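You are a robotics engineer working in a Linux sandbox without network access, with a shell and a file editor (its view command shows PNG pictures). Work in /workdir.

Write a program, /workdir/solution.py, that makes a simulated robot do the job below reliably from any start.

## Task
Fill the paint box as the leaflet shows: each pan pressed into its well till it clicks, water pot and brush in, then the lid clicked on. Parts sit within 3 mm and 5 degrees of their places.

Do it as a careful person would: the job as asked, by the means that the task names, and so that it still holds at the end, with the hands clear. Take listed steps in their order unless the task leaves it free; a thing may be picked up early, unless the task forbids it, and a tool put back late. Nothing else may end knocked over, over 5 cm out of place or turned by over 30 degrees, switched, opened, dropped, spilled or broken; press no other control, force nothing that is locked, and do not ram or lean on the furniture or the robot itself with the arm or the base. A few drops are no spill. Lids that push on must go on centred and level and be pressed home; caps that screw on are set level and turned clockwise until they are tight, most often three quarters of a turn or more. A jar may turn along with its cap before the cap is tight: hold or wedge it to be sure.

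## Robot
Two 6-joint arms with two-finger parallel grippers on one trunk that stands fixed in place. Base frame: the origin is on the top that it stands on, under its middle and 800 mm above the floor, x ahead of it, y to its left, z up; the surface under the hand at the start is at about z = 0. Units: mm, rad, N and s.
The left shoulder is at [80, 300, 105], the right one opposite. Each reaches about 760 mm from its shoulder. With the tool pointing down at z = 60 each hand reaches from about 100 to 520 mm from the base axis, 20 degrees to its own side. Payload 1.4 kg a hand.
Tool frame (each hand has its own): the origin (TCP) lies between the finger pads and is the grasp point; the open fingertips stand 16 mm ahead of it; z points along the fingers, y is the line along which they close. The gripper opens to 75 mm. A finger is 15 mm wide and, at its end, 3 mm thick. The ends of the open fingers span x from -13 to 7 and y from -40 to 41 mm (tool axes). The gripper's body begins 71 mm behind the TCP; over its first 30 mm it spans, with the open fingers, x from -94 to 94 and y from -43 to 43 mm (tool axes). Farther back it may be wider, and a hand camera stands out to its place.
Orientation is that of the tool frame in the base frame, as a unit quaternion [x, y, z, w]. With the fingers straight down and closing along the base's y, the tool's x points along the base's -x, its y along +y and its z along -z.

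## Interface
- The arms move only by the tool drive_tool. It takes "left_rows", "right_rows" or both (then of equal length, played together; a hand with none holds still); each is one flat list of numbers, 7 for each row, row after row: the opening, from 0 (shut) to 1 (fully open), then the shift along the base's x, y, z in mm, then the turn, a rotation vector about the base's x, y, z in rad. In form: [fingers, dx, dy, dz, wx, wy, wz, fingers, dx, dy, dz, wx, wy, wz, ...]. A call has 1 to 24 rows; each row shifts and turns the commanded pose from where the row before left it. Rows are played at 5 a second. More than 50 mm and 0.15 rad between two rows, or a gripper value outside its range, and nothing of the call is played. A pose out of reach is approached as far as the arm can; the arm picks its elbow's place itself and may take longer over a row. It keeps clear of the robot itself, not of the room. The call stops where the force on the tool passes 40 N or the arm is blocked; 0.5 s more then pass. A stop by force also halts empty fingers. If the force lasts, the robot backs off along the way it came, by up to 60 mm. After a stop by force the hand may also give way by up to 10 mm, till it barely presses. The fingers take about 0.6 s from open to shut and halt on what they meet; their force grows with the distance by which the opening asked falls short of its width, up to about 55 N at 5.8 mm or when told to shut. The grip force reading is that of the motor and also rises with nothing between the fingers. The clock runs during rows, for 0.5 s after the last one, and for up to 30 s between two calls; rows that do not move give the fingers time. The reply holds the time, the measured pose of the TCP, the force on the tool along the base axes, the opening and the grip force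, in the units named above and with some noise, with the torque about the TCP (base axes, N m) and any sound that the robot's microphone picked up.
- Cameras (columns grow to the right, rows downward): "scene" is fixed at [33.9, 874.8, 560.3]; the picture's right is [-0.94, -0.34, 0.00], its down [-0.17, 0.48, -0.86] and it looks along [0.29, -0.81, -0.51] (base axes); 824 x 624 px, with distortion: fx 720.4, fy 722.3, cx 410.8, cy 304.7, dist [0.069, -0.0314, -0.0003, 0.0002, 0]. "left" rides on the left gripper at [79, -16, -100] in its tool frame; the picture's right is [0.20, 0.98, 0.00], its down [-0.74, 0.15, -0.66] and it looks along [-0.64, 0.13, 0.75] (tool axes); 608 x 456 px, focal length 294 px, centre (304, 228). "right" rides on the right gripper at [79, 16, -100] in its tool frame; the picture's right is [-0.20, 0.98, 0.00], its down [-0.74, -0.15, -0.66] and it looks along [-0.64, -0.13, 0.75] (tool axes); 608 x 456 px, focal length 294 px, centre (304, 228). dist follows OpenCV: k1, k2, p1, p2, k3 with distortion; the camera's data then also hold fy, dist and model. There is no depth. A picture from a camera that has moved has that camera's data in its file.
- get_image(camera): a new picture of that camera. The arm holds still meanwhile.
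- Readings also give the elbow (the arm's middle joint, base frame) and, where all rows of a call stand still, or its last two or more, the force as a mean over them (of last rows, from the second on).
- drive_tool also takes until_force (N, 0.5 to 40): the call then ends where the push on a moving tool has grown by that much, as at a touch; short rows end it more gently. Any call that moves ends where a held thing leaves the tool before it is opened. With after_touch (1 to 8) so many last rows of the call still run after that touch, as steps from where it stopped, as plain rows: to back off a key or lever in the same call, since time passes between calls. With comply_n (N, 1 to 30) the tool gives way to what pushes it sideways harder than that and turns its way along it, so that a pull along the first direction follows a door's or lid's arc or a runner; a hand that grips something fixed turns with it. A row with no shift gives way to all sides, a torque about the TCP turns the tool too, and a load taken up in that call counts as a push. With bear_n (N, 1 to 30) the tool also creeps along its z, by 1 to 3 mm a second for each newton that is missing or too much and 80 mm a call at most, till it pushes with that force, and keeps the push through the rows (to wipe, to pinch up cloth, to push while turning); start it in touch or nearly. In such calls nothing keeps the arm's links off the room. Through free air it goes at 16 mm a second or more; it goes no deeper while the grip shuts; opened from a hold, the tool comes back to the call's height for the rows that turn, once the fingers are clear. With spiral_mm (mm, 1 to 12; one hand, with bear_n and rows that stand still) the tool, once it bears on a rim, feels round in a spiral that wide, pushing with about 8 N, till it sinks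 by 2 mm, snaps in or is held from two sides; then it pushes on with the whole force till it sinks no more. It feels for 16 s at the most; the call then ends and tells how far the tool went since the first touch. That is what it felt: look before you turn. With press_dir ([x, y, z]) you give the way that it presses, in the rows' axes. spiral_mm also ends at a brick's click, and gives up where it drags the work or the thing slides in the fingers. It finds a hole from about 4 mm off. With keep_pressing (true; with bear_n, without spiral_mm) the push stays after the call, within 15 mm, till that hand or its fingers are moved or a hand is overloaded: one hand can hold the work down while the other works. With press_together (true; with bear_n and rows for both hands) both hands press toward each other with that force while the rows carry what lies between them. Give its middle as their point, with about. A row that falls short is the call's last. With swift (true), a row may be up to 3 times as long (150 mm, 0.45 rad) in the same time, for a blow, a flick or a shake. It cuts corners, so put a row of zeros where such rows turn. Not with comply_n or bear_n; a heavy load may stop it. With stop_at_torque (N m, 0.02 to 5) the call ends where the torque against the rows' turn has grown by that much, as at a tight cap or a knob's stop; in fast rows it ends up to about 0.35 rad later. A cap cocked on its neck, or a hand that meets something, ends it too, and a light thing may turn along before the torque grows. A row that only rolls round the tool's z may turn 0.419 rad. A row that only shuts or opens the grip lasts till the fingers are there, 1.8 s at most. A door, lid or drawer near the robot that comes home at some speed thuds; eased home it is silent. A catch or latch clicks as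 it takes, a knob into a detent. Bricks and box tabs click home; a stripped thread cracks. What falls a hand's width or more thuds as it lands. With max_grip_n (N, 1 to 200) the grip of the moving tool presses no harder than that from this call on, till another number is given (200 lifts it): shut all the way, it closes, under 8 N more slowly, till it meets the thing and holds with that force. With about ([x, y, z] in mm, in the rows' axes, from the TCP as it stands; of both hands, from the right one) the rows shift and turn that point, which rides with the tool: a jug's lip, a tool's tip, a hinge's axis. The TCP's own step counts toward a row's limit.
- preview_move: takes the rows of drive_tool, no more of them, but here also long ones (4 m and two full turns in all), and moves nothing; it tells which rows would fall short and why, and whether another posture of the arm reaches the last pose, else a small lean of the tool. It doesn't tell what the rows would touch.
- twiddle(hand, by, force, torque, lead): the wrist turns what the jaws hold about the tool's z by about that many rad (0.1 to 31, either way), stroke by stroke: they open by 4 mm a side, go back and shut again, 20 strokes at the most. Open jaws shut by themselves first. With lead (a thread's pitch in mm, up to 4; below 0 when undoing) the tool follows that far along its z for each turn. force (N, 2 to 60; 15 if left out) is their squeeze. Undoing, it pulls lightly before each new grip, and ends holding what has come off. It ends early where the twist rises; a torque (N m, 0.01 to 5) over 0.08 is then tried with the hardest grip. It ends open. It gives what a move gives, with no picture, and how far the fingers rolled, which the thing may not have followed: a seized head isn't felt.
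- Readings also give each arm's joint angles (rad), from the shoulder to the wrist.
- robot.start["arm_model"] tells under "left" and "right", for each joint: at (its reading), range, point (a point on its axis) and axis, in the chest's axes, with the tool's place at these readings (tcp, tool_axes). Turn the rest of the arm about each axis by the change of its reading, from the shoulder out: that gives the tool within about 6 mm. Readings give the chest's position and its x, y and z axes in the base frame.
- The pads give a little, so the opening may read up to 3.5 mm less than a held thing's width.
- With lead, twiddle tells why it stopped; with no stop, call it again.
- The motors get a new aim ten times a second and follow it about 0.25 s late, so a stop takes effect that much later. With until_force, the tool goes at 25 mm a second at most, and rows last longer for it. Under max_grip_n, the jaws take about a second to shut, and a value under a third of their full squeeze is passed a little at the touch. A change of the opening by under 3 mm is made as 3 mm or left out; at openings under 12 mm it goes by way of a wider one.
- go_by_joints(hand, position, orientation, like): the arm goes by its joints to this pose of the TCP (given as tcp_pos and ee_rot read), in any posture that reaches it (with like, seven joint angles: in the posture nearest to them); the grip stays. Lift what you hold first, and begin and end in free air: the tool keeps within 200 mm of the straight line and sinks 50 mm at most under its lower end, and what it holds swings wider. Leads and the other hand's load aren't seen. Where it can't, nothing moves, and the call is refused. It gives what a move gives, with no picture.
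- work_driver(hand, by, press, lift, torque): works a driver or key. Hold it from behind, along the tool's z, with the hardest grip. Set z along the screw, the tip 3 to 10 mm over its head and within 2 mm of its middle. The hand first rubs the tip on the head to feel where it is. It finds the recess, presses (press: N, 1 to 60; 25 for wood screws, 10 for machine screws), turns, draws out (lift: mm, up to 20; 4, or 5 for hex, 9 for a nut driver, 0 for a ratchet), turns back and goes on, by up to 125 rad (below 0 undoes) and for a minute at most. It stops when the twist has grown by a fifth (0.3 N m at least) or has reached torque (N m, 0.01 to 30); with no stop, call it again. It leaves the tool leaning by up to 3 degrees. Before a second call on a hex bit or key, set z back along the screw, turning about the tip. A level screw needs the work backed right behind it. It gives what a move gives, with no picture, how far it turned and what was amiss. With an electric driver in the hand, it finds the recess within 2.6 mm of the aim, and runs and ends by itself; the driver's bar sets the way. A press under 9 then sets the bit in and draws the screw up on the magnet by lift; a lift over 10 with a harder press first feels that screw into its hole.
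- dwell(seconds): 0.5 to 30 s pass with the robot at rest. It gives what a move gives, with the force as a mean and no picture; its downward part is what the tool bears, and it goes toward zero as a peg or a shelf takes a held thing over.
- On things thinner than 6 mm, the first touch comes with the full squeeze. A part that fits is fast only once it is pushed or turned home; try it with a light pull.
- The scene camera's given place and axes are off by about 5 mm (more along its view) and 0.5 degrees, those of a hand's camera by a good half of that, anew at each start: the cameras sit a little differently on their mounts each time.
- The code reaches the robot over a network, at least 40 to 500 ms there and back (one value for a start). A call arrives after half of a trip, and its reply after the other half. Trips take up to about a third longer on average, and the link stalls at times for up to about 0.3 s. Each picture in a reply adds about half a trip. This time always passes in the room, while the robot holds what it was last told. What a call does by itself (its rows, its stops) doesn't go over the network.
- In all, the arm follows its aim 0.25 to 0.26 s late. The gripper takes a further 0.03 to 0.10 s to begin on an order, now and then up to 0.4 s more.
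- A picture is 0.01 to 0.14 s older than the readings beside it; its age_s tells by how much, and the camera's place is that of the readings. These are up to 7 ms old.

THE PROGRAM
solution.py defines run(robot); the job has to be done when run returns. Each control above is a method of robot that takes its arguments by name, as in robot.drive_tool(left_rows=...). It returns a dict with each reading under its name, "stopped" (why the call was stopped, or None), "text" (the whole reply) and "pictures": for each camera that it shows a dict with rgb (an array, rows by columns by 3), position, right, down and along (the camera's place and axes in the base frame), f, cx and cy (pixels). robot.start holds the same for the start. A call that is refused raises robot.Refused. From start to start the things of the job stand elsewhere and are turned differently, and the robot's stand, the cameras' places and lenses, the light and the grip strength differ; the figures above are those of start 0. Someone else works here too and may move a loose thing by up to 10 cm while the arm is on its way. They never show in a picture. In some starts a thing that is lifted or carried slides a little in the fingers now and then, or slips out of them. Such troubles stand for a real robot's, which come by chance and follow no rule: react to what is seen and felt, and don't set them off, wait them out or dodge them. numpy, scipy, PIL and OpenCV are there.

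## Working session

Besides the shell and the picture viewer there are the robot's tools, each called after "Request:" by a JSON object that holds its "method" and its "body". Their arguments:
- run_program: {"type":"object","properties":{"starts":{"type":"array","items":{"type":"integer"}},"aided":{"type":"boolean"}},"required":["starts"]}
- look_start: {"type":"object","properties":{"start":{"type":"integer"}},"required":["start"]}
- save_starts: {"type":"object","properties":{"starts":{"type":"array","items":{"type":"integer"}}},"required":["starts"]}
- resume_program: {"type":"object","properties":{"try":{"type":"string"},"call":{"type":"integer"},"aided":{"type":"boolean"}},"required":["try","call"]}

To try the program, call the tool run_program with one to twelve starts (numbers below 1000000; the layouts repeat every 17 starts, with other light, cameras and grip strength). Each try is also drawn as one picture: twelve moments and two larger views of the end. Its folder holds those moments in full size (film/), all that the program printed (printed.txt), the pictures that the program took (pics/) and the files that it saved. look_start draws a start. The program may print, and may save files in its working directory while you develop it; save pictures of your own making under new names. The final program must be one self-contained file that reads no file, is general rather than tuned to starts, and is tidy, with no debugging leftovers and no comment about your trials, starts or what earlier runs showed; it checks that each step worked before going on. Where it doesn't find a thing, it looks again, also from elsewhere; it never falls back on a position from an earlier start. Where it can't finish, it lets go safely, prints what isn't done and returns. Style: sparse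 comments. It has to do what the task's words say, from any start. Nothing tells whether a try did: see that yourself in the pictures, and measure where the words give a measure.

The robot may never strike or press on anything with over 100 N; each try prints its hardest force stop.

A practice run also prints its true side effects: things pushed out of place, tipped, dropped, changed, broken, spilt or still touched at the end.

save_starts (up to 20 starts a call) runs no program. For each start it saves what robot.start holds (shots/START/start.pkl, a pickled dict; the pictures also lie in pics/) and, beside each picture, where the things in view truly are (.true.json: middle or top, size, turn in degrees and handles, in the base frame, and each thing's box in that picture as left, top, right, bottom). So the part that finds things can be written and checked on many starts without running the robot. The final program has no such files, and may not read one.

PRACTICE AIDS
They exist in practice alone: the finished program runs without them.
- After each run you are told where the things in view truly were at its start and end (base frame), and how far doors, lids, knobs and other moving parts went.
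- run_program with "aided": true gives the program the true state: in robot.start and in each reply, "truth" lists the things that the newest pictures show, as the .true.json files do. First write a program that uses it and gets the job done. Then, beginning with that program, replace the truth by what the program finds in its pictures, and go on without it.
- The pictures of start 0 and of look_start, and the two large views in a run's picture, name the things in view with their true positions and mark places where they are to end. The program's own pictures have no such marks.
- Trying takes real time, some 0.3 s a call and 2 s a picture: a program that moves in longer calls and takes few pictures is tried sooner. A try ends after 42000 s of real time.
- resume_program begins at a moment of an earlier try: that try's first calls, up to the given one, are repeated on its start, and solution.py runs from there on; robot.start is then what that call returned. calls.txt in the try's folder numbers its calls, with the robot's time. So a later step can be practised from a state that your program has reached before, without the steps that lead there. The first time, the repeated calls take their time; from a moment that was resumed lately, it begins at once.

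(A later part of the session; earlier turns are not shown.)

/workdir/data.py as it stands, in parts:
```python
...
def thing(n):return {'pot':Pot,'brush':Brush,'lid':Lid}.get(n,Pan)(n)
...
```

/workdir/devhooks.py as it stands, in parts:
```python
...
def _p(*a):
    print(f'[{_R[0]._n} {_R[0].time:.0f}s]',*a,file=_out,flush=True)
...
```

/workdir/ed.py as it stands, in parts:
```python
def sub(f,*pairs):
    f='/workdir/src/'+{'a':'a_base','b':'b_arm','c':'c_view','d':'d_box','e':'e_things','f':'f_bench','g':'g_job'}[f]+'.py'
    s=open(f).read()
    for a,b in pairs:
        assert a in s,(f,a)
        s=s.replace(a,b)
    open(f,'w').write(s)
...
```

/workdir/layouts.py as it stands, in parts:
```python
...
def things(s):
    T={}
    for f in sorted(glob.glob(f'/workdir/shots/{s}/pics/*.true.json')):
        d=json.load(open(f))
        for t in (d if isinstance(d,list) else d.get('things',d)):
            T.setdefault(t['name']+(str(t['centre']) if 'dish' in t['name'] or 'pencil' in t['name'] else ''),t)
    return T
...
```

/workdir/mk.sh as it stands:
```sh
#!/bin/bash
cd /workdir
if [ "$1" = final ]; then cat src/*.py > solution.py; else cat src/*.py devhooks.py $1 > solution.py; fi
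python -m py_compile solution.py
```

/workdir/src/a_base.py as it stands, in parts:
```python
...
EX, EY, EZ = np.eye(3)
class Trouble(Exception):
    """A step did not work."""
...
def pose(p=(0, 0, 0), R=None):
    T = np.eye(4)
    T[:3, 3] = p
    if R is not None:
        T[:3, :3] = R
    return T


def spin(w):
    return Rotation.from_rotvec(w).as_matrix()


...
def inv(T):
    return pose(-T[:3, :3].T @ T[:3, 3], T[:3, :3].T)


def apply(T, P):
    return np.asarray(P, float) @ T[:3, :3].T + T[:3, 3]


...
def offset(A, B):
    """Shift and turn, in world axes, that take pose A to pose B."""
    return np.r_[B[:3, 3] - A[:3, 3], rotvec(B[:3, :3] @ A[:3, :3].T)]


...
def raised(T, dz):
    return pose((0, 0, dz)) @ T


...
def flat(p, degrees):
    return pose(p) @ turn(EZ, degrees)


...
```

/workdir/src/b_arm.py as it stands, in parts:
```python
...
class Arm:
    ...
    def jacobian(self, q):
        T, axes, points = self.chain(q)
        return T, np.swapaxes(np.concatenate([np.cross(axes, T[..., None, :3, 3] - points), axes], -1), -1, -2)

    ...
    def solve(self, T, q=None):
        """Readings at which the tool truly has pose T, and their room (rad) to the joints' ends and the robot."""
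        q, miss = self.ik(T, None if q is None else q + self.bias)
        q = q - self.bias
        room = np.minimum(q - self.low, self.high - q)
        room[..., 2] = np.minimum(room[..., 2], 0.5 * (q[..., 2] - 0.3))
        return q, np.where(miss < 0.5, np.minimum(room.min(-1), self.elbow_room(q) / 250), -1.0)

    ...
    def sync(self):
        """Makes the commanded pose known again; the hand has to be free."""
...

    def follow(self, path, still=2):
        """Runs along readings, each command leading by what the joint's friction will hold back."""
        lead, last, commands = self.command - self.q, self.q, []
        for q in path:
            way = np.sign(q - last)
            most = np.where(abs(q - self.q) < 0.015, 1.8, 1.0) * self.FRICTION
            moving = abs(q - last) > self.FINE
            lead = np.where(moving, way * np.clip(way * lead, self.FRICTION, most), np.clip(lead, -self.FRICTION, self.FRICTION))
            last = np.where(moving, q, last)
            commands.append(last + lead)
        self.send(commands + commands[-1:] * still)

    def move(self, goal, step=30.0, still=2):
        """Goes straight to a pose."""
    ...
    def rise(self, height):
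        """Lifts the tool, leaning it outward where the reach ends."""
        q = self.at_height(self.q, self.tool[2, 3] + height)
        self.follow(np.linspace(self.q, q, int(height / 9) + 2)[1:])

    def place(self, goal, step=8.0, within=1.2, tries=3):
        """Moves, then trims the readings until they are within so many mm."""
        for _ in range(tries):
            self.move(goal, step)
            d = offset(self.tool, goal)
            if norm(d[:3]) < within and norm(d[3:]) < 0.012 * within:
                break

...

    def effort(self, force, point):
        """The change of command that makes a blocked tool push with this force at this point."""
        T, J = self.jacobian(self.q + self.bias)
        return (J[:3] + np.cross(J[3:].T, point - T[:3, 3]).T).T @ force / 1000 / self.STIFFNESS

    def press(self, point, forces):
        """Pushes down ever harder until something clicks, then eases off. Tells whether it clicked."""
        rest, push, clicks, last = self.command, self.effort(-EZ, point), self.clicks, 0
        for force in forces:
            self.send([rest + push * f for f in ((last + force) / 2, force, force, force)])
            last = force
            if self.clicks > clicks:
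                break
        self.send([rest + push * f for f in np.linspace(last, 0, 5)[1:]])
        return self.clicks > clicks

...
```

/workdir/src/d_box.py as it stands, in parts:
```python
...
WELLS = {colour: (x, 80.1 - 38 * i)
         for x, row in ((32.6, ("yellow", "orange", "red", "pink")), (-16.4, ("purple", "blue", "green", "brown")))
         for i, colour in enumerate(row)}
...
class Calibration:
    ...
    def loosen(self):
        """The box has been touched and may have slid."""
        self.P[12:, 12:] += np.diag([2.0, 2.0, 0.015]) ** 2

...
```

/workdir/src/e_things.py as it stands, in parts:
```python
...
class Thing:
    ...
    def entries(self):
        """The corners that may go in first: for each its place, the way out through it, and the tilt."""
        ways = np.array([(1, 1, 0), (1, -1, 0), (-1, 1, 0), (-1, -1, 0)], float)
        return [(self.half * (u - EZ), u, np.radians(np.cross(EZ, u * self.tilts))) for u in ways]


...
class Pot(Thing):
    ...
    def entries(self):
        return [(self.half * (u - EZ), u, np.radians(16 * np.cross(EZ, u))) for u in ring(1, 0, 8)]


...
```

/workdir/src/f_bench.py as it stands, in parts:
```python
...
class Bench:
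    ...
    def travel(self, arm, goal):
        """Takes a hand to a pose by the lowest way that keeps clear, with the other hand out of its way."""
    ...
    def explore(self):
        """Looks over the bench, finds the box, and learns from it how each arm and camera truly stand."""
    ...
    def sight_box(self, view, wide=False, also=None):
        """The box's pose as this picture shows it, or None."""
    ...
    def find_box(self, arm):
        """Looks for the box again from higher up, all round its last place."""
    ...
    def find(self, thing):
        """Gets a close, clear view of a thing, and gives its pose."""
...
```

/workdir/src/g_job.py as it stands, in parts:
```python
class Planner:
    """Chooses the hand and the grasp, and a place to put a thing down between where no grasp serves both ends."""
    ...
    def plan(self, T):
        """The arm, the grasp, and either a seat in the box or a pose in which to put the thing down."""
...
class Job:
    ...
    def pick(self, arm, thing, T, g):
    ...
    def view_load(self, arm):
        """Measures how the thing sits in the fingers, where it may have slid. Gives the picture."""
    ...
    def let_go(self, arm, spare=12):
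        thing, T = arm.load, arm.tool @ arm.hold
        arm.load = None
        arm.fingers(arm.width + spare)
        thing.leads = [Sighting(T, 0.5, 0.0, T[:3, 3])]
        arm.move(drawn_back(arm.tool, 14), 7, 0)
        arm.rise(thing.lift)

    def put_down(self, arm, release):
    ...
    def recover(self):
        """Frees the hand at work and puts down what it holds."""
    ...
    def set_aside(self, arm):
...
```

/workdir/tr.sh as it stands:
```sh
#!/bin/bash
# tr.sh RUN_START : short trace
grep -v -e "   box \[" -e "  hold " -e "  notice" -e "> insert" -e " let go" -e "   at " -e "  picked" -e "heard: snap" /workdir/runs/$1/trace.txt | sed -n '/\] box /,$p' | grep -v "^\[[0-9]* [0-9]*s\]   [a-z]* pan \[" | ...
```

```bash
cd /workdir && python calls.py 014_start15 left red 190 204 322 327; python calls.py 014_start15 left purple 416 431;  python calls.py 014_start16 left brown 363 377
```

```text
190 pic
191 15 [ 0.3  2.6 -3. ] [315.8, -40.0, 56.1] F [5.8, -7.7, 2.4] 32.2 [314, -41, 40] h92 l16 z[28, 53] box[285, -50] -90 
192 5 [-2.6 -3.   4.2] [315.0, -43.6, 56.6] F [4.5, -4.9, -0.9] 32.2 [315, -44, 40] h92 l17 z[28, 53] box[285, -50] -90 
193 5 [ -1.4   0.6 -11.3] [314.7, -43.8, 52.6] F [7.5, -7.2, 3.0] 32.2 [315, -44, 37] h92 l17 z[24, 49] box[285, -50] -90 
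194 9 [9.8 8.5 0.1] [320.4, -41.8, 52.3] F [3.4, -7.4, 2.0] 32.2 [319, -43, 37] h91 l18 z[24, 50] box[285, -50] -90 
195 16 [-4.  -3.7 -9.3] [317.9, -44.5, 52.6] F [-6.6, 7.7, -2.1] 32.2 [319, -44, 36] h91 l12 z[25, 47] box[285, -50] -90 
196 17 [-2.2 -3.4 -2.2] [315.9, -47.4, 49.9] F [-6.4, 9.3, -1.7] 32.2 [318, -45, 32] h90 l5 z[23, 41] box[285, -50] -90 
197 5 [-1.  -2.1  0.9] [315.7, -47.7, 49.9] F [-5.8, 10.7, -2.0] 32.2 [318, -45, 32] h90 l5 z[23, 41] box[285, -50] -90 
198 4 [ -3.4   2.7 -17. ] [315.7, -48.3, 48.7] F [-3.0, 4.9, 5.1] 32.2 [318, -45, 31] h90 l5 z[22, 40] box[285, -50] -90 
199 4 [ -3.8   3.3 -16.7] [315.3, -48.3, 47.8] F [-2.7, 2.6, 11.3] 32.2 [318, -45, 31] h90 l4 z[22, 40] box[285, -50] -90 
200 4 [ -4.2   3.9 -16.5] [315.0, -48.4, 46.8] F [-0.9, 0.4, 17.3] 32.2 [318, -45, 31] h90 l4 z[22, 40] box[285, -50] -90 
201 4 [ -4.6   4.5 -16.2] [314.8, -48.6, 45.6] F [-3.3, 4.2, 22.1] 32.2 [318, -45, 31] h90 l4 z[22, 40] box[285, -50] -90 
202 4 [ -4.1   4.2 -13.2] [314.0, -47.0, 42.8] F [-3.4, 2.2, 25.7] 32.2 [318, -45, 31] h90 l4 z[22, 40] box[285, -50] -90 
203 4 [ -3.5   3.7 -10.4] [313.8, -46.5, 39.1] F [0.3, -2.1, 31.0] 32.2 [318, -45, 31] h90 l4 z[22, 40] box[285, -50] -90 
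204 4 [ 23.7 -22.4  90. ] [316.6, -47.6, 49.7] F [3.1, -3.9, 3.2] 32.2 [318, -45, 31] h90 l4 z[22, 40] box[285, -50] -90 

322 4 [ -6.    9.7 -19.8] [318.1, -81.5, 55.0] F [-4.4, 7.6, 5.8] 32.1 [318, -45, 30] h90 l0 z[22, 38] box[285, -49] -90 
323 4 [ -6.5  10.5 -18.8] [317.1, -81.6, 54.0] F [-1.3, 1.7, 14.8] 32.1 [318, -45, 30] h90 l0 z[22, 38] box[285, -49] -90 
324 4 [ -6.9  11.2 -17.8] [317.4, -80.9, 52.8] F [-3.6, 3.0, 19.6] 32.1 [318, -45, 30] h90 l0 z[22, 38] box[285, -49] -90 
325 4 [ -7.3  11.8 -16.7] [316.0, -79.3, 49.0] F [-2.6, 2.4, 24.3] 32.1 [318, -45, 30] h90 l0 z[22, 38] box[285, -49] -90 
326 4 [ -6.4  10.3 -13.1] [315.1, -78.6, 45.6] F [-0.9, -1.5, 29.2] 32.1 [318, -45, 30] h90 l0 z[22, 38] box[285, -49] -90 
327 4 [-5.3  8.5 -9.9] [317.6, -82.0, 55.8] F [0.3, 1.2, 2.5] 32.1 [318, -45, 30] h90 l0 z[22, 38] box[285, -49] -90 stopped in row 4 (left hand): the arm was blocked; the comma

416 4 [ 0.6 -0.6 -4.1] [267.8, 25.4, 62.8] F [2.3, -5.4, 1.8] 32.1 [270, 33, 44] h91 l12 z[32, 56] box[285, -49] -90 
417 3 [ 0.2 -0.4 -2.2] [267.8, 24.9, 61.7] F [2.4, -5.5, 1.6] 32.1 [271, 32, 43] h91 l12 z[31, 55] box[285, -49] -90 
418 7 [ -1.3   0.8 -15. ] [267.9, 27.7, 55.0] F [-2.8, 2.7, 2.2] 32.1 [270, 34, 37] h90 l12 z[25, 49] box[285, -49] -90 
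419 9 [-8.2 -9.7  4.9] [263.5, 21.4, 56.1] F [-1.2, 7.3, -1.4] 32.1 [268, 29, 37] h91 l12 z[26, 49] box[285, -49] -90 
420 15 [5.7 5.7 2.4] [267.6, 24.5, 51.5] F [3.6, -8.1, 0.9] 32.1 [269, 31, 33] h90 l6 z[23, 43] box[285, -49] -90 
421 17 [ 2.4  3.2 -2.9] [268.8, 26.6, 49.4] F [3.1, -7.5, 0.8] 32.1 [269, 31, 32] h90 l2 z[23, 40] box[285, -49] -90 
422 4 [2.8 2.8 1. ] [269.3, 27.5, 49.5] F [2.6, -7.9, 1.4] 32.1 [269, 31, 32] h90 l3 z[23, 41] box[285, -49] -90 
423 4 [ -3.1   0.5 -12. ] [269.1, 27.6, 48.4] F [2.2, -5.8, 5.1] 32.1 [269, 31, 31] h90 l3 z[23, 40] box[285, -49] -90 
424 4 [ -3.3   0.8 -11.9] [269.0, 27.6, 47.6] F [1.9, -3.7, 10.0] 32.1 [269, 31, 31] h90 l4 z[22, 40] box[285, -49] -90 
425 4 [ -3.6   1.2 -11.7] [268.4, 27.1, 46.6] F [1.1, -2.9, 15.6] 32.1 [269, 31, 31] h90 l4 z[22, 40] box[285, -49] -90 
426 4 [ -3.8   1.6 -11.6] [268.3, 27.1, 45.9] F [-0.4, -2.3, 20.1] 32.1 [269, 31, 31] h90 l4 z[22, 40] box[285, -49] -90 
427 4 [-3.4  1.6 -9.5] [267.5, 27.6, 45.0] F [-0.5, -1.9, 24.5] 32.1 [269, 31, 31] h90 l4 z[22, 40] box[285, -49] -90 
428 4 [-2.8  1.4 -7.5] [266.5, 28.4, 43.9] F [0.4, -3.3, 29.0] 32.1 [269, 31, 31] h90 l4 z[22, 40] box[285, -49] -90 heard: snap 
429 4 [20.  -7.2 64.2] [269.4, 28.1, 49.4] F [1.4, -2.0, 0.4] 32.1 [269, 31, 32] h90 l4 z[23, 41] box[285, -49] -90 heard: pop 
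430 3 [0. 0. 0.] [269.6, 28.1, 49.5] F [2.4, -5.0, -0.2] 37.1 [269, 31, 31] h90 l0 z[23, 39] box[285, -49] -90 
431 2 [ 0.8 -1.1 18.5] [269.2, 29.3, 61.3] F [-1.1, -0.6, -3.4] 37.1 [269, 31, 31] h90 l0 z[23, 39] box[285, -49] -90 

363 pic
364 4 [-4.1 -0.3 -1. ] [260.7, -91.4, 62.8] F [4.7, -7.2, 1.1] 32.3 [272, -86, 44] h92 l14 z[32, 57] box[285, -50] -90 
365 4 [-0.1  0.5 -5.5] [259.5, -90.1, 58.4] F [4.2, -8.3, 1.2] 32.3 [270, -85, 40] h92 l14 z[27, 53] box[285, -50] -90 
366 5 [ 3.3  0.9 -0.5] [259.9, -90.2, 56.0] F [5.0, -9.2, 1.0] 32.3 [270, -85, 37] h92 l14 z[25, 50] box[285, -50] -90 
367 9 [-6.2  6.4 -5.9] [258.3, -89.2, 55.6] F [6.5, -9.0, 2.8] 32.3 [270, -84, 37] h92 l16 z[24, 50] box[285, -50] -90 
368 17 [  3.2  -2.2 -11.4] [257.7, -88.2, 55.0] F [-5.2, 10.0, -2.5] 32.3 [266, -84, 38] h92 l9 z[27, 50] box[285, -50] -90 
369 16 [ 1.9 -2.5 -3.8] [258.9, -91.3, 53.5] F [-5.6, 10.8, -2.0] 32.3 [267, -86, 37] h92 l4 z[28, 47] box[285, -50] -90 
370 6 [ 2.2 -1.8 -0. ] [260.9, -95.0, 53.1] F [-5.8, 10.9, -1.2] 32.3 [269, -90, 37] h92 l4 z[28, 46] box[285, -50] -90 
371 4 [ -0.8  -2.6 -17.8] [261.3, -97.4, 51.7] F [-3.4, 4.6, 6.3] 32.6 [269, -92, 37] h92 l3 z[28, 46] box[285, -50] -90 
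372 4 [ -1.1  -1.9 -17.9] [260.9, -97.9, 50.1] F [-12.1, 24.0, 6.2] 32.3 [269, -92, 37] h92 l3 z[28, 46] box[285, -50] -90 
373 4 [ -1.4  -1.3 -17.9] [261.6, -99.8, 47.8] F [-8.2, 16.3, 15.0] 32.1 [270, -93, 36] h92 l0 z[28, 44] box[285, -50] -90 
374 4 [ -1.8  -0.6 -18. ] [260.6, -100.7, 46.8] F [-3.9, 6.5, 22.5] 32.1 [270, -93, 36] h92 l0 z[28, 44] box[285, -50] -90 
375 4 [ -1.7   0.  -15. ] [260.7, -101.0, 45.6] F [-5.6, 10.5, 25.3] 32.1 [270, -93, 36] h92 l0 z[28, 44] box[285, -50] -90 
376 4 [ -1.5   0.3 -12. ] [259.9, -99.8, 41.0] F [0.0, -0.4, 30.8] 32.1 [270, -93, 36] h92 l0 z[28, 44] box[285, -50] -90 
377 4 [ 8.3  6.1 98.6] [263.5, -103.5, 51.4] F [-4.5, 7.0, 0.0] 32.1 [272, -99, 36] h92 l1 z[28, 45] box[285, -50] -90 
```

```bash
cd /workdir && python calls.py 014_start15 left red 283 290; python calls.py 014_start15 left brown 861 869; ./tr.sh 014_start5 130 | grep -v "  press" | grep -v "!! [ie]" | head -48; cat tmp/grab14.txt
```

```text
283 10 [  0.5  -5.3 -20.5] [317.4, -45.9, 74.5] F [-8.0, 10.4, -4.4] 7.2 [318, -45, 31] h91 l0 z[23, 39] box[285, -49] -90 
284 4 [ -0.8   0.6 -24.8] [316.8, -45.3, 58.1] F [-2.5, 4.4, 2.6] 7.2 [318, -45, 31] h91 l0 z[23, 39] box[285, -49] -90 
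285 3 [ 0.9 -6.3 10.7] [317.0, -45.6, 58.8] F [-3.9, 4.3, -1.0] 7.2 [318, -45, 31] h91 l0 z[23, 39] box[285, -49] -90 
286 3 [-0.  -2.1  2. ] [316.8, -46.4, 58.9] F [-4.4, 6.6, -1.3] 7.2 [318, -46, 31] h90 l0 z[23, 39] box[285, -49] -90 
287 4 [ -3.1   6.1 -13.6] [316.3, -46.1, 58.1] F [7.2, -7.3, 8.8] 7.3 [318, -45, 31] h90 l1 z[23, 39] box[285, -49] -90 
288 4 [  0.2  -0.2 -17.1] [316.1, -46.0, 57.0] F [0.9, -0.7, 11.2] 7.3 [318, -45, 31] h90 l1 z[23, 39] box[285, -49] -90 
289 4 [ -0.2   0.4 -17.1] [316.0, -46.3, 55.4] F [0.3, -0.4, 15.9] 7.2 [318, -45, 30] h90 l0 z[22, 38] box[285, -49] -90 heard: snap 
290 4 [-0.  -0.1 34.2] [316.3, -46.0, 56.9] F [-0.3, 0.3, 4.6] 7.2 [318, -45, 30] h90 l0 z[22, 38] box[285, -49] -90 

861 3 [ 3.9  2.1 -0. ] [265.8, -83.1, 60.6] F [0.2, -1.4, 0.5] 7.8 [270, -83, 31] h90 l1 z[23, 40] box[286, -48] -90 
862 5 [-4.8 -0.3 -6.4] [263.9, -83.9, 60.3] F [4.0, -7.0, 5.6] 7.8 [270, -83, 31] h90 l2 z[23, 40] box[286, -49] -90 
863 4 [ -1.    1.9 -17.2] [263.7, -83.4, 58.8] F [4.0, -7.3, 10.7] 7.8 [270, -82, 31] h90 l4 z[22, 40] box[286, -49] -90 
864 4 [ -1.4   2.6 -17.1] [263.5, -83.3, 57.9] F [2.8, -5.9, 15.6] 7.8 [270, -82, 31] h90 l4 z[22, 40] box[286, -49] -90 
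865 4 [ -1.7   3.2 -17. ] [262.8, -83.6, 57.1] F [-2.2, 3.2, 16.6] 7.8 [270, -82, 31] h90 l4 z[22, 40] box[286, -49] -90 
866 4 [ -2.    3.9 -16.8] [262.7, -83.5, 56.3] F [0.3, -0.8, 23.1] 7.8 [270, -83, 31] h90 l4 z[22, 40] box[286, -49] -90 
867 4 [ -2.    3.7 -13.9] [262.3, -82.3, 54.3] F [0.1, 0.1, 27.8] 7.8 [270, -83, 31] h90 l4 z[22, 40] box[286, -49] -90 
868 4 [ -1.7   3.3 -11. ] [262.2, -82.3, 49.7] F [-1.4, 4.0, 29.1] 7.7 [270, -83, 30] h90 l0 z[22, 38] box[286, -49] -90 heard: snap 
869 4 [  9.9 -18.5  93. ] [263.9, -83.8, 59.2] F [1.5, -1.5, 2.7] 7.7 [270, -83, 30] h90 l0 z[22, 38] box[286, -49] -90 

[42 90s] box [ 277.6 -147.3   28. ] h2 l0 board [ 330. -155.    0.] h1 l0 [(array([ -7.5,   6. ,  12.9,  35.9, -13.5, -48. ]), arr
[42 90s]   water pot [278.   57.9  20.1] h2 l0 [0.87] true [290.0, 53.0, 23.0] h-115.0 l0
[42 90s]   brush [ 388.7 -135.9   31.2] h8 l0 [0.3] true [410.0, -150.0, 23.0] h58.0 l90
[42 90s]   lid [ 345.1 -350.4   20.6] h101 l0 [0.72] true [363.0, -349.0, 37.0] h-170.0 l0
[46 116s] FOUND yellow pan [461.3 247.2  -8.9] h5 l0 0.69 true [468.0, 235.0, 8.0] h-176.0 l0
[46 116s] plan left g 105 w 22 pitch 0 picklean 0 seat 0.0s
[49 124s]   !! pick it does not lie as it seemed to
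[49 124s]  > recover
[53 133s] FOUND yellow pan [455.2 239.6   4.8] h6 l3 0.63 true [468.0, 235.0, 8.0] h-176.0 l0
[53 133s] plan left g 45 w 22 pitch 0 picklean 3 seat 0.0s
[84 193s]    * [] stopped in row 4 (left hand): the arm was blocked; the commanded pose is now the measured one [[0.7, 0.0, 3.7], 
[84 193s]   !! press the left hand was stopped: stopped in row 4 (left hand): the arm was blocked; the commanded pose is now the m
[84 193s]  > recover
[86 196s]  > set_aside
[93 211s] FOUND yellow pan [220.9  47.4  17.6] h94 l0 0.72 true [229.0, 44.0, 17.0] h94.0 l0
[93 211s] plan right g 15 w 32 pitch 0 picklean 0 seat 0.0s
[123 268s]   entered True [0] [ 0.6  0.3  0.4 -0.4 -0.9  0.4] true [318.0, -70.0, 30.0] h90.0 l0
[128 276s]   misfit 1.29 true [318.0, -70.0, 30.0] h90.0 l0
[128 276s] FINISH yellow pan True clicked True cpu 36
[130 279s] FOUND orange pan [256.2  -5.1  18.6] h62 l0 0.84 true [262.0, -12.0, 17.0] h61.0 l0
[130 279s] plan right g 15 w 32 pitch 0 picklean 0 seat 0.0s
[162 333s]   entered False [1] [-1.7 -0.7  7.4 -0.  -0.5  0.1] true [316.0, -109.0, 37.0] h90.0 l4
[186 372s]   entered False [1, 0] [ 0.  -0.5  3.2 -0.1 -0.9  0.2] true [318.0, -108.0, 32.0] h90.0 l1
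[211 413s]   entered False [1, 0, 3] [ 2.   1.7  2.3  0.3 -1.1 -0.2] true [321.0, -109.0, 36.0] h90.0 l1
[235 451s]   entered False [1, 0, 3, 2] [-0.9  0.1  1.9 -1.1 -0.1  0.6] true [318.0, -110.0, 36.0] h90.0 l2
[240 459s]   misfit 0.9 true [318.0, -109.0, 33.0] h90.0 l19
[240 459s]  > push_home
[255 482s]   misfit 2.37 true [318.0, -109.0, 33.0] h90.0 l19
[257 486s]   misfit 3.64 true [318.0, -109.0, 33.0] h90.0 l19
[257 486s] FINISH orange pan False clicked False cpu 41
[259 491s] FOUND orange pan [ 308.9 -106.3   31.8] h89 l16 0.87 true [318.0, -109.0, 33.0] h90.0 l19
[261 494s]   misfit 1.99 true [318.0, -109.0, 33.0] h90.0 l19
[263 498s]   misfit 3.73 true [318.0, -109.0, 33.0] h90.0 l19
[263 498s] FINISH orange pan False clicked False cpu 42
[263 498s] plan right g 14 w 32 pitch 12 picklean 4 seat 0.0s
[292 548s]   entered False [1] [-3.5 -3.1  5.2 -1.1 -0.   0.2] true [314.0, -111.0, 36.0] h91.0 l0
[313 583s]   entered True [1, 3] [-0.3  1.1 -1.  -0.3 -0.5 -0.1] true [318.0, -108.0, 30.0] h89.0 l0
[318 591s]   misfit 0.5 true [318.0, -108.0, 30.0] h89.0 l0
[318 591s] FINISH orange pan True clicked True cpu 45
[321 600s] FOUND red pan [382.1 135.3  14.9] h55 l0 0.79 true [395.0, 129.0, 17.0] h55.0 l0
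[321 600s] plan left g 106 w 22 pitch 12 picklean 12 seat 0.0s
[351 656s]    * [] stopped in row 4 (left hand): the arm was blocked; the commanded pose is now the measured one [[1.4, -2.8, 4.9]
[351 656s]   !! press the left hand was stopped: stopped in row 4 (left hand): the arm was blocked; the commanded pose is now the 
[351 656s]  > recover
[353 659s]  > set_aside
[360 674s] FOUND red pan [220.   16.8  16.1] h2 l0 0.85 true [230.0, 10.0, 17.0] h2.0 l0
[360 674s] plan right g 15 w 32 pitch 0 picklean 0 seat 0.0s
[393 738s]   entered False [0] [ 2.8 -0.6  4.8 -1.  -1.4  0.3] true [321.0, -147.0, 36.0] h91.0 l2
lid: the right hand cannot reach
The paint box is filled and shut.
107 states
```

```bash
cd /workdir && sed -n '/\] box /,$p' runs/014_start9/trace.txt | grep -v -e "   box \[" -e "  hold " | cut -c1-200 | head -60; cat tmp/grab14.txt
```

```text
[42 86s] box [246.5 -41.7  28. ] h3 l0 board [295. -35.   0.] h3 l0 [(array([-37.7,   8.8,  -1.1,  21.5,  16.7, -21.6]), array([-1.7,  1.2,  0. ]), array([ 97.4, 102.7,  99.9], dtype=float32)), (array
[42 86s]   yellow pan [308.9 161.3  17.8] h80 l0 [0.67] true [310.0, 149.0, 17.0] h-103.0 l0
[42 86s]   orange pan [ 329.8 -267.2   21. ] h49 l44 [0.35, 0.39, 0.34, 0.34, 0.28] true [134.0, 253.0, 11.0] h-14.0 l90
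[42 86s]   red pan [303.9 324.3   4. ] h146 l0 [0.83] true [309.0, 307.0, 8.0] h142.0 l0
[42 86s]   pink pan [270.9 217.4  18.6] h-131 l176 [0.72] true [273.0, 202.0, 17.0] h47.0 l0
[42 86s]   purple pan [149.6  93.1  11.3] h80 l21 [0.84] true [146.0, 88.0, 14.0] h76.0 l22
[42 86s]   blue pan [426.8 164.1  11.7] h-4 l38 [0.3, 0.86] true [426.0, 145.0, 12.0] h-6.0 l35
[42 86s]   green pan [425.4 221.5   6.6] h97 l22 [0.9, 0.24] true [424.0, 201.0, 14.0] h94.0 l24
[42 86s]   brown pan [369.4 348.7  -0.8] h12 l0 [0.37, 0.5] true [376.0, 329.0, 8.0] h9.0 l0
[42 86s]   water pot [222.2 112.7  20.6] h3 l0 [0.89] true [220.0, 103.0, 23.0] h-90.0 l0
[42 86s]   brush [374.6 -40.   18.3] h3 l0 [0.3] true [360.0, -50.0, 23.0] h56.0 l90
[42 86s]   lid [ 301.2 -225.3   33.1] h93 l4 [0.5, 0.26, 0.23, 0.31, 0.26, 0.24, 0.31] true [281.0, -242.0, 37.0] h174.0 l0
[44 108s]   notice [('[312.3 162.3  14.5] h82 l16', 0.85, 63)]
[44 108s] FOUND yellow pan [312.3 162.3  14.5] h82 l16 0.85 true [310.0, 149.0, 17.0] h-103.0 l0
[44 108s] plan left g 75 w 32 pitch 0 picklean 16 seat 0.0s
[46 114s]   notice [('[312.3 160.9  18.7] h79 l0', 0.79, 73)]
[51 123s]  picked gap 33.0 hold-nominal [ 0.5  0.  -0.1  0.   0.   0. ]
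[51 123s]  > insert
[73 158s]    * ['heard: snap'] None [[0.0, 0.2, 30.2], [1.3, -0.5, -0.3]]
[74 159s]    * ['heard: pop'] None [[1.1, -2.2, 1.9], [1.3, -1.3, 0.5]]
[74 159s]   press True [1.1, -2.2, 1.9] true [268.0, 30.0, 30.0] h-92.0 l1
[74 159s]   entered True [2] [-0.3 -1.3 -0.8 -1.1 -0.   0.1] true [268.0, 30.0, 30.0] h-92.0 l1
[74 159s]   at [-0.3 -1.3 -0.8 -1.1 -0.   0.1] true [268.0, 30.0, 30.0] h-92.0 l1
[75 161s]    * ['heard: snap'] None [[2.0, -3.3, 0.6], [1.1, -1.0, 0.2]]
[77 164s]  let go true [268.0, 30.0, 30.0] h-91.0 l0
[79 167s]   misfit 1.26 true [268.0, 30.0, 30.0] h-91.0 l0
[79 167s] FINISH yellow pan True clicked True cpu 26
[82 175s]   notice [('[ 303.6 -228.3   21.9] h109 l30', 0.3, 28)]
[84 180s]   notice [('[ 298.6 -221.    20.5] h159 l0', 0.32, 19), ('[ 300.7 -225.8   26.3] h110 l31', 0.23, 16)]
[86 187s]   notice [('[ 293.5 -240.    17.1] h16 l27', 0.24, 20)]
[88 193s]   notice []
[91 202s]   notice []
[103 230s] survey left
[117 265s] survey right
[121 278s]   notice []
[123 282s]   notice [('[147.2 250.2  21.3] h-103 l170', 0.27, 12)]
[125 285s]   notice [('[146.4 251.1  24.3] h-102 l169', 0.22, 10)]
[128 294s]   notice [('[ 306.5 -237.    27.2] h94 l28', 0.26, 26)]
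[130 298s]   notice [('[ 299.5 -219.8   30.3] h166 l27', 0.31, 25)]
[146 338s] survey left
[162 379s] survey right
[162 379s]   !! find the orange pan was not found
[162 379s]  > recover
[167 394s]   notice []
[169 397s]   notice []
[171 401s]   notice []
[176 414s]   notice [('[ 287.1 -218.6   28.1] h46 l32', 0.3, 23)]
[191 448s] survey left
[205 487s] survey right
[209 503s]   notice [('[306.4 259.5  11.5] h-89 l167', 0.44, 30), ('[387.4 269.4  18.5] h-94 l168', 0.24, 15)]
[211 508s]   notice []
[213 513s]   notice []
[216 522s]   notice [('[373.3 345.7   3.4] h12 l0', 0.5, 53), ('[368.8 341.1  16.3] h11 l25', 0.36, 35)]
[218 529s]   notice []
[220 535s]   notice [('[566.  -12.6  19.8] h-99 l78', 0.31, 19), ('[563.2 112.5  26.1] h-79 l93', 0.27, 18), ('[561.4 238.8  16.1] h172 l155', 0.39, 24), ('[598.4 158.2  13.5] h-85 l170', 0.31, 12)]
[232 559s] survey left
[245 591s] survey right
[247 604s]   !! find the orange pan was not found
[247 604s]  > recover
[249 606s]  > recover
lid: the right hand cannot reach
The paint box is filled and shut.
107 states
```

```bash
cd /workdir && cat ed.py && cp -r src tmp/src_run14 && python - <<'E'
from ed import *
sub('b',('''    def follow(self, path, still=2):''','''    def follow(self, path, still=2, efforts=0.0):'''),
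('''        self.send(commands + commands[-1:] * still)
''','''        commands = list(np.array(commands) + efforts)
        self.send(commands + commands[-1:] * still)
'''),
('''    def effort(self, force, point):
        """The change of command that makes a blocked tool push with this force at this point."""
        T, J = self.jacobian(self.q + self.bias)
''','''    def glide(self, poses, forces, points):
        """Runs along poses, pushing with a force at a point in each."""
        path, room = self.solve(np.array(poses), self.q)
        if room.min() < -0.03:
            raise Trouble(f"the {self.side} hand cannot reach")
        self.follow(path, 2, np.array([self.effort(*each) for each in zip(path, forces, points)]))

    def effort(self, q, force, point):
        """The change of command that makes a blocked tool push with this force at this point."""
        T, J = self.jacobian(q + self.bias)
'''),("self.effort(-EZ, point)","self.effort(self.q, -EZ, point)"))
E
cat > exp9.py <<'E'

CUT=400
def steps_for(thing,name):
    # shift, height, share, side force, down force, rows
    if isinstance(thing,Lid):
        f,d,t={'A':(1.2,3,1),'B':(2,3,1),'C':(2,6,1),'D':(2,3,.6)}[name]
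        return np.array([3.5,2.1,0])*t,[(4,7.5,1,0,0,0),(4,1.5,1,0,0,4),(-1,1.5,1,-f,.5,6),(-1,1,1,-f,d,3),(-1,0,0,-f,d,10),(0,0,0,0,5,4),(0,0,0,0,0,2)]
    f,d,t={'A':(1.2,2.5,1),'B':(2.2,2.5,1),'C':(1.7,2.5,1.35),'D':(1.7,5,1)}[name]
    if isinstance(thing,Pot):f*=1.4
    return np.array([12,8,0])*t,[(-4,7.5,1,0,0,0),(-4,1.5,1,0,0,4),(.5,1.5,1,f,.3,6),(.5,1,1,f,d,3),(.5,0,0,f,d,10),(0,0,0,0,4,4),(0,0,0,0,0,2)]
def _tt(name):
    t=[t for n,t in _R[0].truth.items() if n.startswith(name)][0];return t
def trial(job,arm,thing,seat,name,rng,label):
    bench=job.bench;box=bench.box
    thing.tilts,steps=steps_for(thing,name);entries=thing.entries();err=np.zeros(3)
    def on_way(k,shift,height,share):
        corner,way,tilt=entries[k]
        return pose(err)@box@seat@pose(corner+shift*way+height*EZ,spin(share*tilt))@pose(-corner)@inv(arm.hold)
    first=steps[0][0]
    def merit(k):
        poses=np.array([on_way(k,first,h,1) for h in(1,thing.lift)])
        return min(arm.solve(poses)[1].min()*100,5)+rng.uniform(0,1)
    k=max(range(len(entries)),key=merit)
    if merit(k)<3:return
    bench.travel(arm,on_way(k,first,thing.lift*.8,1))
    box=bench.sight_box(job.view_load(arm))
    if box is None:box=bench.find_box(arm)
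    arm.place(on_way(k,first,thing.depth+5,1),8,1.5,2)
    box=bench.sight_box(job.view_load(arm))
    if box is None:raise Trouble('box')
    err=rng.normal(0,.8,3)
    b0=_tt('porc');clicks=arm.clicks
    arm.place(on_way(k,*steps[0][:3]),2,1.2,2)
    S=np.array(steps,float);rows=np.vstack([np.linspace(a,b,int(b[5])+1)[1:] for a,b in zip(S,S[1:])])
    corner,way,tilt=entries[k];F=box@seat
    poses=[on_way(k,*r[:3]) for r in rows]
    forces=[r[3]*F[:3,:3]@way-r[4]*EZ for r in rows]
    points=[apply(F,corner*[r[2],r[2],1]) for r in rows]
    key={'water pot':'little','lid':'paint box lid'}.get(thing.name,thing.name.split()[0]);mid=[]
    send=arm.send
    def split(c,**o):
        for part in(c[:13],c[13:]):send(part,**o);t=_tt(key);mid.append((t['centre'],t['tilt'],t['foot_top_z'][0]))
    arm.send=split
    try:arm.glide(poses,forces,points)
    finally:arm.send=send
    t,b1=_tt(key),_tt('porc');B=flat((*b1['centre'][:2],28),b1['yaw']+90);want=apply(B,seat[:3,3])
    miss=offset(on_way(k,0,0,0),arm.tool)
    rel=lambda c:np.round(np.array(c)-want).astype(int).tolist()
    _p('TRIAL',thing.name.split()[-1],name,arm.side,label,'w',round(arm.width),'way',np.round(F[:3,:3]@way,1)[:2],'err',err,'mid',rel(mid[0][0]),*mid[0][1:],'end',rel(t['centre']),t['tilt'],t['foot_top_z'][0],'dz',round(miss[2],1),'box',np.subtract(b1['centre'],b0['centre'])[:2],b1['yaw']-b0['yaw'],'click',arm.clicks-clicks)
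    bench.calibration.loosen()
    if arm.clicks>clicks:return 'clicked'
    arm.move(raised(arm.tool,10),3,0)
    arm.rise(12)
def _run(robot):
    job=Job(robot);bench=job.bench;bench.explore();rng=np.random.default_rng(int(abs(bench.box[1,3])*100))
    for thing,N in((bench.things[4],12),(bench.things[5],12),(bench.things[8],6),(bench.things[10],10)):
        try:
            for _ in range(4):
                try:
                    T=bench.find(thing);arm,g,seat,release=Planner(bench,thing).plan(T);thing.failures[bench.arms.index(arm),g]+=.7
                    job.pick(arm,thing,T,g)
                    if seat is not None:break
                    job.put_down(arm,release)
                except Trouble as e:job.recover()
            if arm.load is None:continue
            o=rng.integers(4)
            for i in range(N):
                s,label=seat,''
                if isinstance(thing,Pan):
                    label=rng.choice([w for w in WELLS if w+' pan' not in[t.name for t in bench.things if t.seated]]);s=pose(np.r_[WELLS[label],2],seat[:3,:3])
                try:
                    if trial(job,arm,thing,s,'ABCD'[(i+o)%4],rng,label):
                        job.let_go(arm,5);return
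                except Trouble as e:
                    _p('TRIAL trouble',e)
                    with contextlib.suppress(Trouble):arm.rise(25)
                    arm.sync()
            job.set_aside(arm)
        except Trouble as e:_p('gave up',e)
E
./mk.sh exp9.py; cat tmp/grab14.txt | grep states
```

```text
def sub(f,*pairs):
    f='/workdir/src/'+{'a':'a_base','b':'b_arm','c':'c_view','d':'d_box','e':'e_things','f':'f_bench','g':'g_job'}[f]+'.py'
    s=open(f).read()
    for a,b in pairs:
        assert a in s,(f,a)
        s=s.replace(a,b)
    open(f,'w').write(s)
def between(f,a,b,new):
    f='/workdir/src/'+{'a':'a_base','b':'b_arm','c':'c_view','d':'d_box','e':'e_things','f':'f_bench','g':'g_job'}[f]+'.py'
    s=open(f).read();i=s.index(a);j=s.index(b,i+1) if b else len(s)
    open(f,'w').write(s[:i]+new+s[j:])
107 states
159 states
```

Request:
{"method": "run_program", "body": {"starts": [5,15,16,0], "aided": true}}

```text
start 5: the program ran to its end; ended at 948 s after 490 calls; force stops 0; side effects: none; picture: runs/015_start5/film.png
truly, at the start (base frame, mm): little water pot middle [290.0, 53.0, 23.0], turned -115.0 degrees; short mop brush middle [410.0, -150.0, 23.0], turned 58.0 degrees; yellow paint pan middle [468.0, 235.0, 8.0], turned -176.0 degrees; orange paint pan middle [262.0, -12.0, 17.0], turned 61.0 degrees; red paint pan middle [395.0, 129.0, 17.0], turned 55.0 degrees; pink paint pan middle [345.0, 3.0, 17.0], turned -90.0 degrees; purple paint pan middle [223.0, 96.0, 17.0], turned 6.0 degrees; blue paint pan middle [402.0, 214.0, 8.0], turned -173.0 degrees; green paint pan middle [353.0, 237.0, 8.0], turned -105.0 degrees; brown paint pan middle [473.0, 131.0, 14.0], turned 91.0 degrees; paint box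 lid middle [363.0, -349.0, 37.0], turned -170.0 degrees; hair dryer switch middle [518.0, 412.0, 51.0], turned to -12.0 degrees (shut -12.0, open 12.0); dish of linseed oil middle [540.0, -230.0, 11.0], turned 90.0 degrees; paint box board middle [335.0, -150.0, 11.0], turned -90.0 degrees; paint dish middle [550.0, -350.0, 11.0], turned 90.0 degrees; hair dryer middle [533.0, 368.0, 36.0], turned -90.0 degrees
truly, at the end (base frame, mm): little water pot middle [314.0, 83.0, 23.0], turned -120.0 degrees; short mop brush middle [410.0, -150.0, 23.0], turned 57.0 degrees; yellow paint pan middle [468.0, 235.0, 8.0], turned -176.0 degrees; orange paint pan middle [262.0, -12.0, 17.0], turned 61.0 degrees; red paint pan middle [395.0, 129.0, 17.0], turned 55.0 degrees; pink paint pan middle [345.0, 3.0, 17.0], turned -90.0 degrees; purple paint pan middle [227.0, 88.0, 17.0], turned 0.0 degrees; blue paint pan middle [231.0, 42.0, 17.0], turned -93.0 degrees; green paint pan middle [353.0, 237.0, 8.0], turned -105.0 degrees; brown paint pan middle [473.0, 131.0, 14.0], turned 90.0 degrees; paint box lid middle [281.0, -158.0, 55.0], turned 86.0 degrees; porcelain paint box middle [289.0, -154.0, 19.0], turned -94.0 degrees; paint box board middle [335.0, -150.0, 11.0], turned -90.0 degrees; hair dryer switch middle [518.0, 412.0, 51.0], turned to -12.0 degrees (shut -12.0, open 12.0); staple gun lever middle [275.0, 677.0, 137.0], turned to -0.0 degrees (shut 0.0, open 22.0); staple gun middle [290.0, 680.0, 53.0], turned -170.0 degrees
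truly, parts that move: hair dryer switch turns from -12 (shut) to 12 (open) degrees: -12 at the start, -12 to -12 on the way, -12 at the end; staple gun lever turns from 0 (shut) to 22 (open) degrees: -0 at the start, -0 to -0 on the way, -0 at the end

start 15: the program ran to its end; ended at 1144 s after 510 calls; force stops 0; side effects: none; picture: runs/015_start15/film.png
truly, at the start (base frame, mm): little water pot middle [291.0, 188.0, 23.0], turned 74.0 degrees; short mop brush middle [410.0, -50.0, 23.0], turned 63.0 degrees; yellow paint pan middle [365.0, 311.0, 8.0], turned 22.0 degrees; orange paint pan middle [191.0, 125.0, 8.0], turned 180.0 degrees; red paint pan middle [371.0, 236.0, 17.0], turned -179.0 degrees; pink paint pan middle [407.0, 174.0, 17.0], turned 180.0 degrees; purple paint pan middle [295.0, 245.0, 17.0], turned -107.0 degrees; blue paint pan middle [472.0, 146.0, 14.0], turned 87.0 degrees; green paint pan middle [475.0, 266.0, 11.0], turned 40.0 degrees; brown paint pan middle [420.0, 103.0, 17.0], turned -90.0 degrees; paint box lid middle [371.0, -327.0, 37.0], turned -31.0 degrees; paint dish middle [550.0, -250.0, 11.0], turned 90.0 degrees; paint dish middle [560.0, -345.0, 11.0], turned 90.0 degrees; paint dish middle [550.0, -440.0, 11.0], turned 90.0 degrees; dish of linseed oil middle [540.0, -130.0, 11.0], turned 90.0 degrees; paint box leaflet middle [617.0, 149.0, 133.0], turned -88.0 degrees
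truly, at the end (base frame, mm): little water pot middle [226.0, 204.0, 23.0], turned 72.0 degrees; short mop brush middle [410.0, -50.0, 23.0], turned 56.0 degrees; yellow paint pan middle [365.0, 311.0, 8.0], turned 22.0 degrees; orange paint pan middle [191.0, 125.0, 8.0], turned 180.0 degrees; red paint pan middle [371.0, 236.0, 17.0], turned -179.0 degrees; pink paint pan middle [407.0, 174.0, 17.0], turned 180.0 degrees; purple paint pan middle [258.0, 118.0, 17.0], turned -177.0 degrees; blue paint pan middle [315.0, 110.0, 17.0], turned 0.0 degrees; green paint pan middle [475.0, 266.0, 11.0], turned 40.0 degrees; brown paint pan middle [420.0, 103.0, 17.0], turned -90.0 degrees; paint box lid middle [272.0, -60.0, 54.0], turned 91.0 degrees; porcelain paint box middle [284.0, -48.0, 19.0], turned -90.0 degrees; paint box board middle [335.0, -49.0, 11.0], turned -90.0 degrees; hair dryer switch middle [518.0, 512.0, 51.0], turned to -12.0 degrees (shut -12.0, open 12.0); hair dryer middle [533.0, 468.0, 36.0], turned -90.0 degrees; dish of linseed oil middle [540.0, -130.0, 11.0], turned 90.0 degrees
truly, parts that move: hair dryer switch turns from -12 (shut) to 12 (open) degrees: -12 at the start, -12 to -12 on the way, -12 at the end; sharpener button slides from 0 (shut) to 4 (open) mm: -0 at the start, -0 to -0 on the way, -0 at the end; staple gun lever turns from 0 (shut) to 22 (open) degrees: -0 at the start, -0 to -0 on the way, -0 at the end

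start 16: the program ran to its end; ended at 958 s after 505 calls; force stops 0; side effects: none; picture: runs/015_start16/film.png
truly, at the start (base frame, mm): little water pot middle [460.0, -149.0, 23.0], turned -122.0 degrees; short mop brush middle [410.0, -50.0, 23.0], turned 55.0 degrees; yellow paint pan middle [474.0, 320.0, 8.0], turned 95.0 degrees; orange paint pan middle [233.0, 241.0, 17.0], turned -50.0 degrees; red paint pan middle [324.0, 177.0, 17.0], turned 47.0 degrees; pink paint pan middle [370.0, 304.0, 8.0], turned 149.0 degrees; purple paint pan middle [218.0, 183.0, 17.0], turned -102.0 degrees; blue paint pan middle [373.0, 245.0, 17.0], turned -83.0 degrees; green paint pan middle [360.0, 116.0, 17.0], turned -104.0 degrees; brown paint pan middle [432.0, 266.0, 13.0], turned 148.0 degrees; paint box lid middle [303.0, -349.0, 37.0], turned 67.0 degrees; paint dish middle [550.0, -250.0, 11.0], turned 90.0 degrees; paint dish middle [560.0, -345.0, 11.0], turned 90.0 degrees; paint dish middle [550.0, -440.0, 11.0], turned 90.0 degrees; dish of linseed oil middle [540.0, -130.0, 11.0], turned 90.0 degrees; paint box leaflet middle [605.0, 140.0, 133.0], turned -90.0 degrees
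truly, at the end (base frame, mm): little water pot middle [228.0, -210.0, 23.0], turned -124.0 degrees; short mop brush middle [410.0, -50.0, 23.0], turned 56.0 degrees; yellow paint pan middle [474.0, 320.0, 8.0], turned 95.0 degrees; orange paint pan middle [233.0, 241.0, 17.0], turned -50.0 degrees; red paint pan middle [259.0, 163.0, 17.0], turned 51.0 degrees; pink paint pan middle [370.0, 304.0, 8.0], turned 149.0 degrees; purple paint pan middle [263.0, 116.0, 17.0], turned 173.0 degrees; blue paint pan middle [428.0, 73.0, 17.0], turned 175.0 degrees; green paint pan middle [360.0, 116.0, 17.0], turned -104.0 degrees; brown paint pan middle [431.0, 266.0, 13.0], turned 150.0 degrees; paint box lid middle [262.0, -63.0, 53.0], turned 93.0 degrees; porcelain paint box middle [285.0, -49.0, 19.0], turned -90.0 degrees; paint box board middle [335.0, -50.0, 11.0], turned -90.0 degrees; hair dryer switch middle [518.0, 512.0, 51.0], turned to -12.0 degrees (shut -12.0, open 12.0); hair dryer middle [533.0, 468.0, 36.0], turned -90.0 degrees; dish of linseed oil middle [540.0, -130.0, 11.0], turned 90.0 degrees
truly, parts that move: hair dryer switch turns from -12 (shut) to 12 (open) degrees: -12 at the start, -12 to -12 on the way, -12 at the end; sharpener button slides from 0 (shut) to 4 (open) mm: -0 at the start, -0 to -0 on the way, -0 at the end; staple gun lever turns from 0 (shut) to 22 (open) degrees: -0 at the start, -0 to -0 on the way, -0 at the end

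start 0: the program ran to its end; ended at 909 s after 463 calls; force stops 0; side effects: none; picture: runs/015_start0/film.png
truly, at the start (base frame, mm): little water pot middle [197.0, 218.0, 20.0], turned 26.0 degrees; short mop brush middle [410.0, 50.0, 23.0], turned 59.0 degrees; yellow paint pan middle [345.0, 315.0, 17.0], turned -90.0 degrees; orange paint pan middle [193.0, 331.0, 12.0], turned -170.0 degrees; red paint pan middle [355.0, 240.0, 17.0], turned -50.0 degrees; pink paint pan middle [421.0, 363.0, 13.0], turned 10.0 degrees; purple paint pan middle [246.0, 293.0, 17.0], turned -54.0 degrees; blue paint pan middle [420.0, 315.0, 17.0], turned -90.0 degrees; green paint pan middle [474.0, 266.0, 14.0], turned -123.0 degrees; brown paint pan middle [477.0, 329.0, 12.0], turned -179.0 degrees; paint box lid middle [348.0, -177.0, 37.0], turned -5.0 degrees; paint dish middle [550.0, -340.0, 11.0], turned 90.0 degrees; paint dish middle [560.0, -245.0, 11.0], turned 90.0 degrees; paint box leaflet middle [633.0, 256.0, 133.0], turned -90.0 degrees; blunt pencil middle [364.0, -490.0, 3.0], turned 95.0 degrees; paint dish middle [550.0, -150.0, 11.0], turned 90.0 degrees
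truly, at the end (base frame, mm): little water pot middle [435.0, -64.0, 23.0], turned -143.0 degrees; short mop brush middle [410.0, 50.0, 23.0], turned 60.0 degrees; yellow paint pan middle [345.0, 315.0, 17.0], turned -90.0 degrees; orange paint pan middle [193.0, 331.0, 12.0], turned -170.0 degrees; red paint pan middle [355.0, 240.0, 17.0], turned -50.0 degrees; pink paint pan middle [421.0, 363.0, 13.0], turned 10.0 degrees; purple paint pan middle [384.0, -74.0, 17.0], turned -151.0 degrees; blue paint pan middle [279.0, 211.0, 17.0], turned 179.0 degrees; green paint pan middle [474.0, 266.0, 14.0], turned -123.0 degrees; brown paint pan middle [477.0, 329.0, 12.0], turned -179.0 degrees; paint box lid middle [259.0, 75.0, 53.0], turned -92.0 degrees; porcelain paint box middle [284.0, 51.0, 19.0], turned -90.0 degrees; paint box board middle [335.0, 50.0, 11.0], turned -90.0 degrees; hair dryer switch middle [518.0, 612.0, 51.0], turned to -12.0 degrees (shut -12.0, open 12.0); dish of linseed oil middle [540.0, -30.0, 11.0], turned 90.0 degrees; hair dryer middle [533.0, 568.0, 36.0], turned -90.0 degrees
truly, parts that move: hair dryer switch turns from -12 (shut) to 12 (open) degrees: -12 at the start, -12 to -12 on the way, -12 at the end; sharpener button slides from 0 (shut) to 4 (open) mm: -0 at the start, -0 to -0 on the way, -0 at the end
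```

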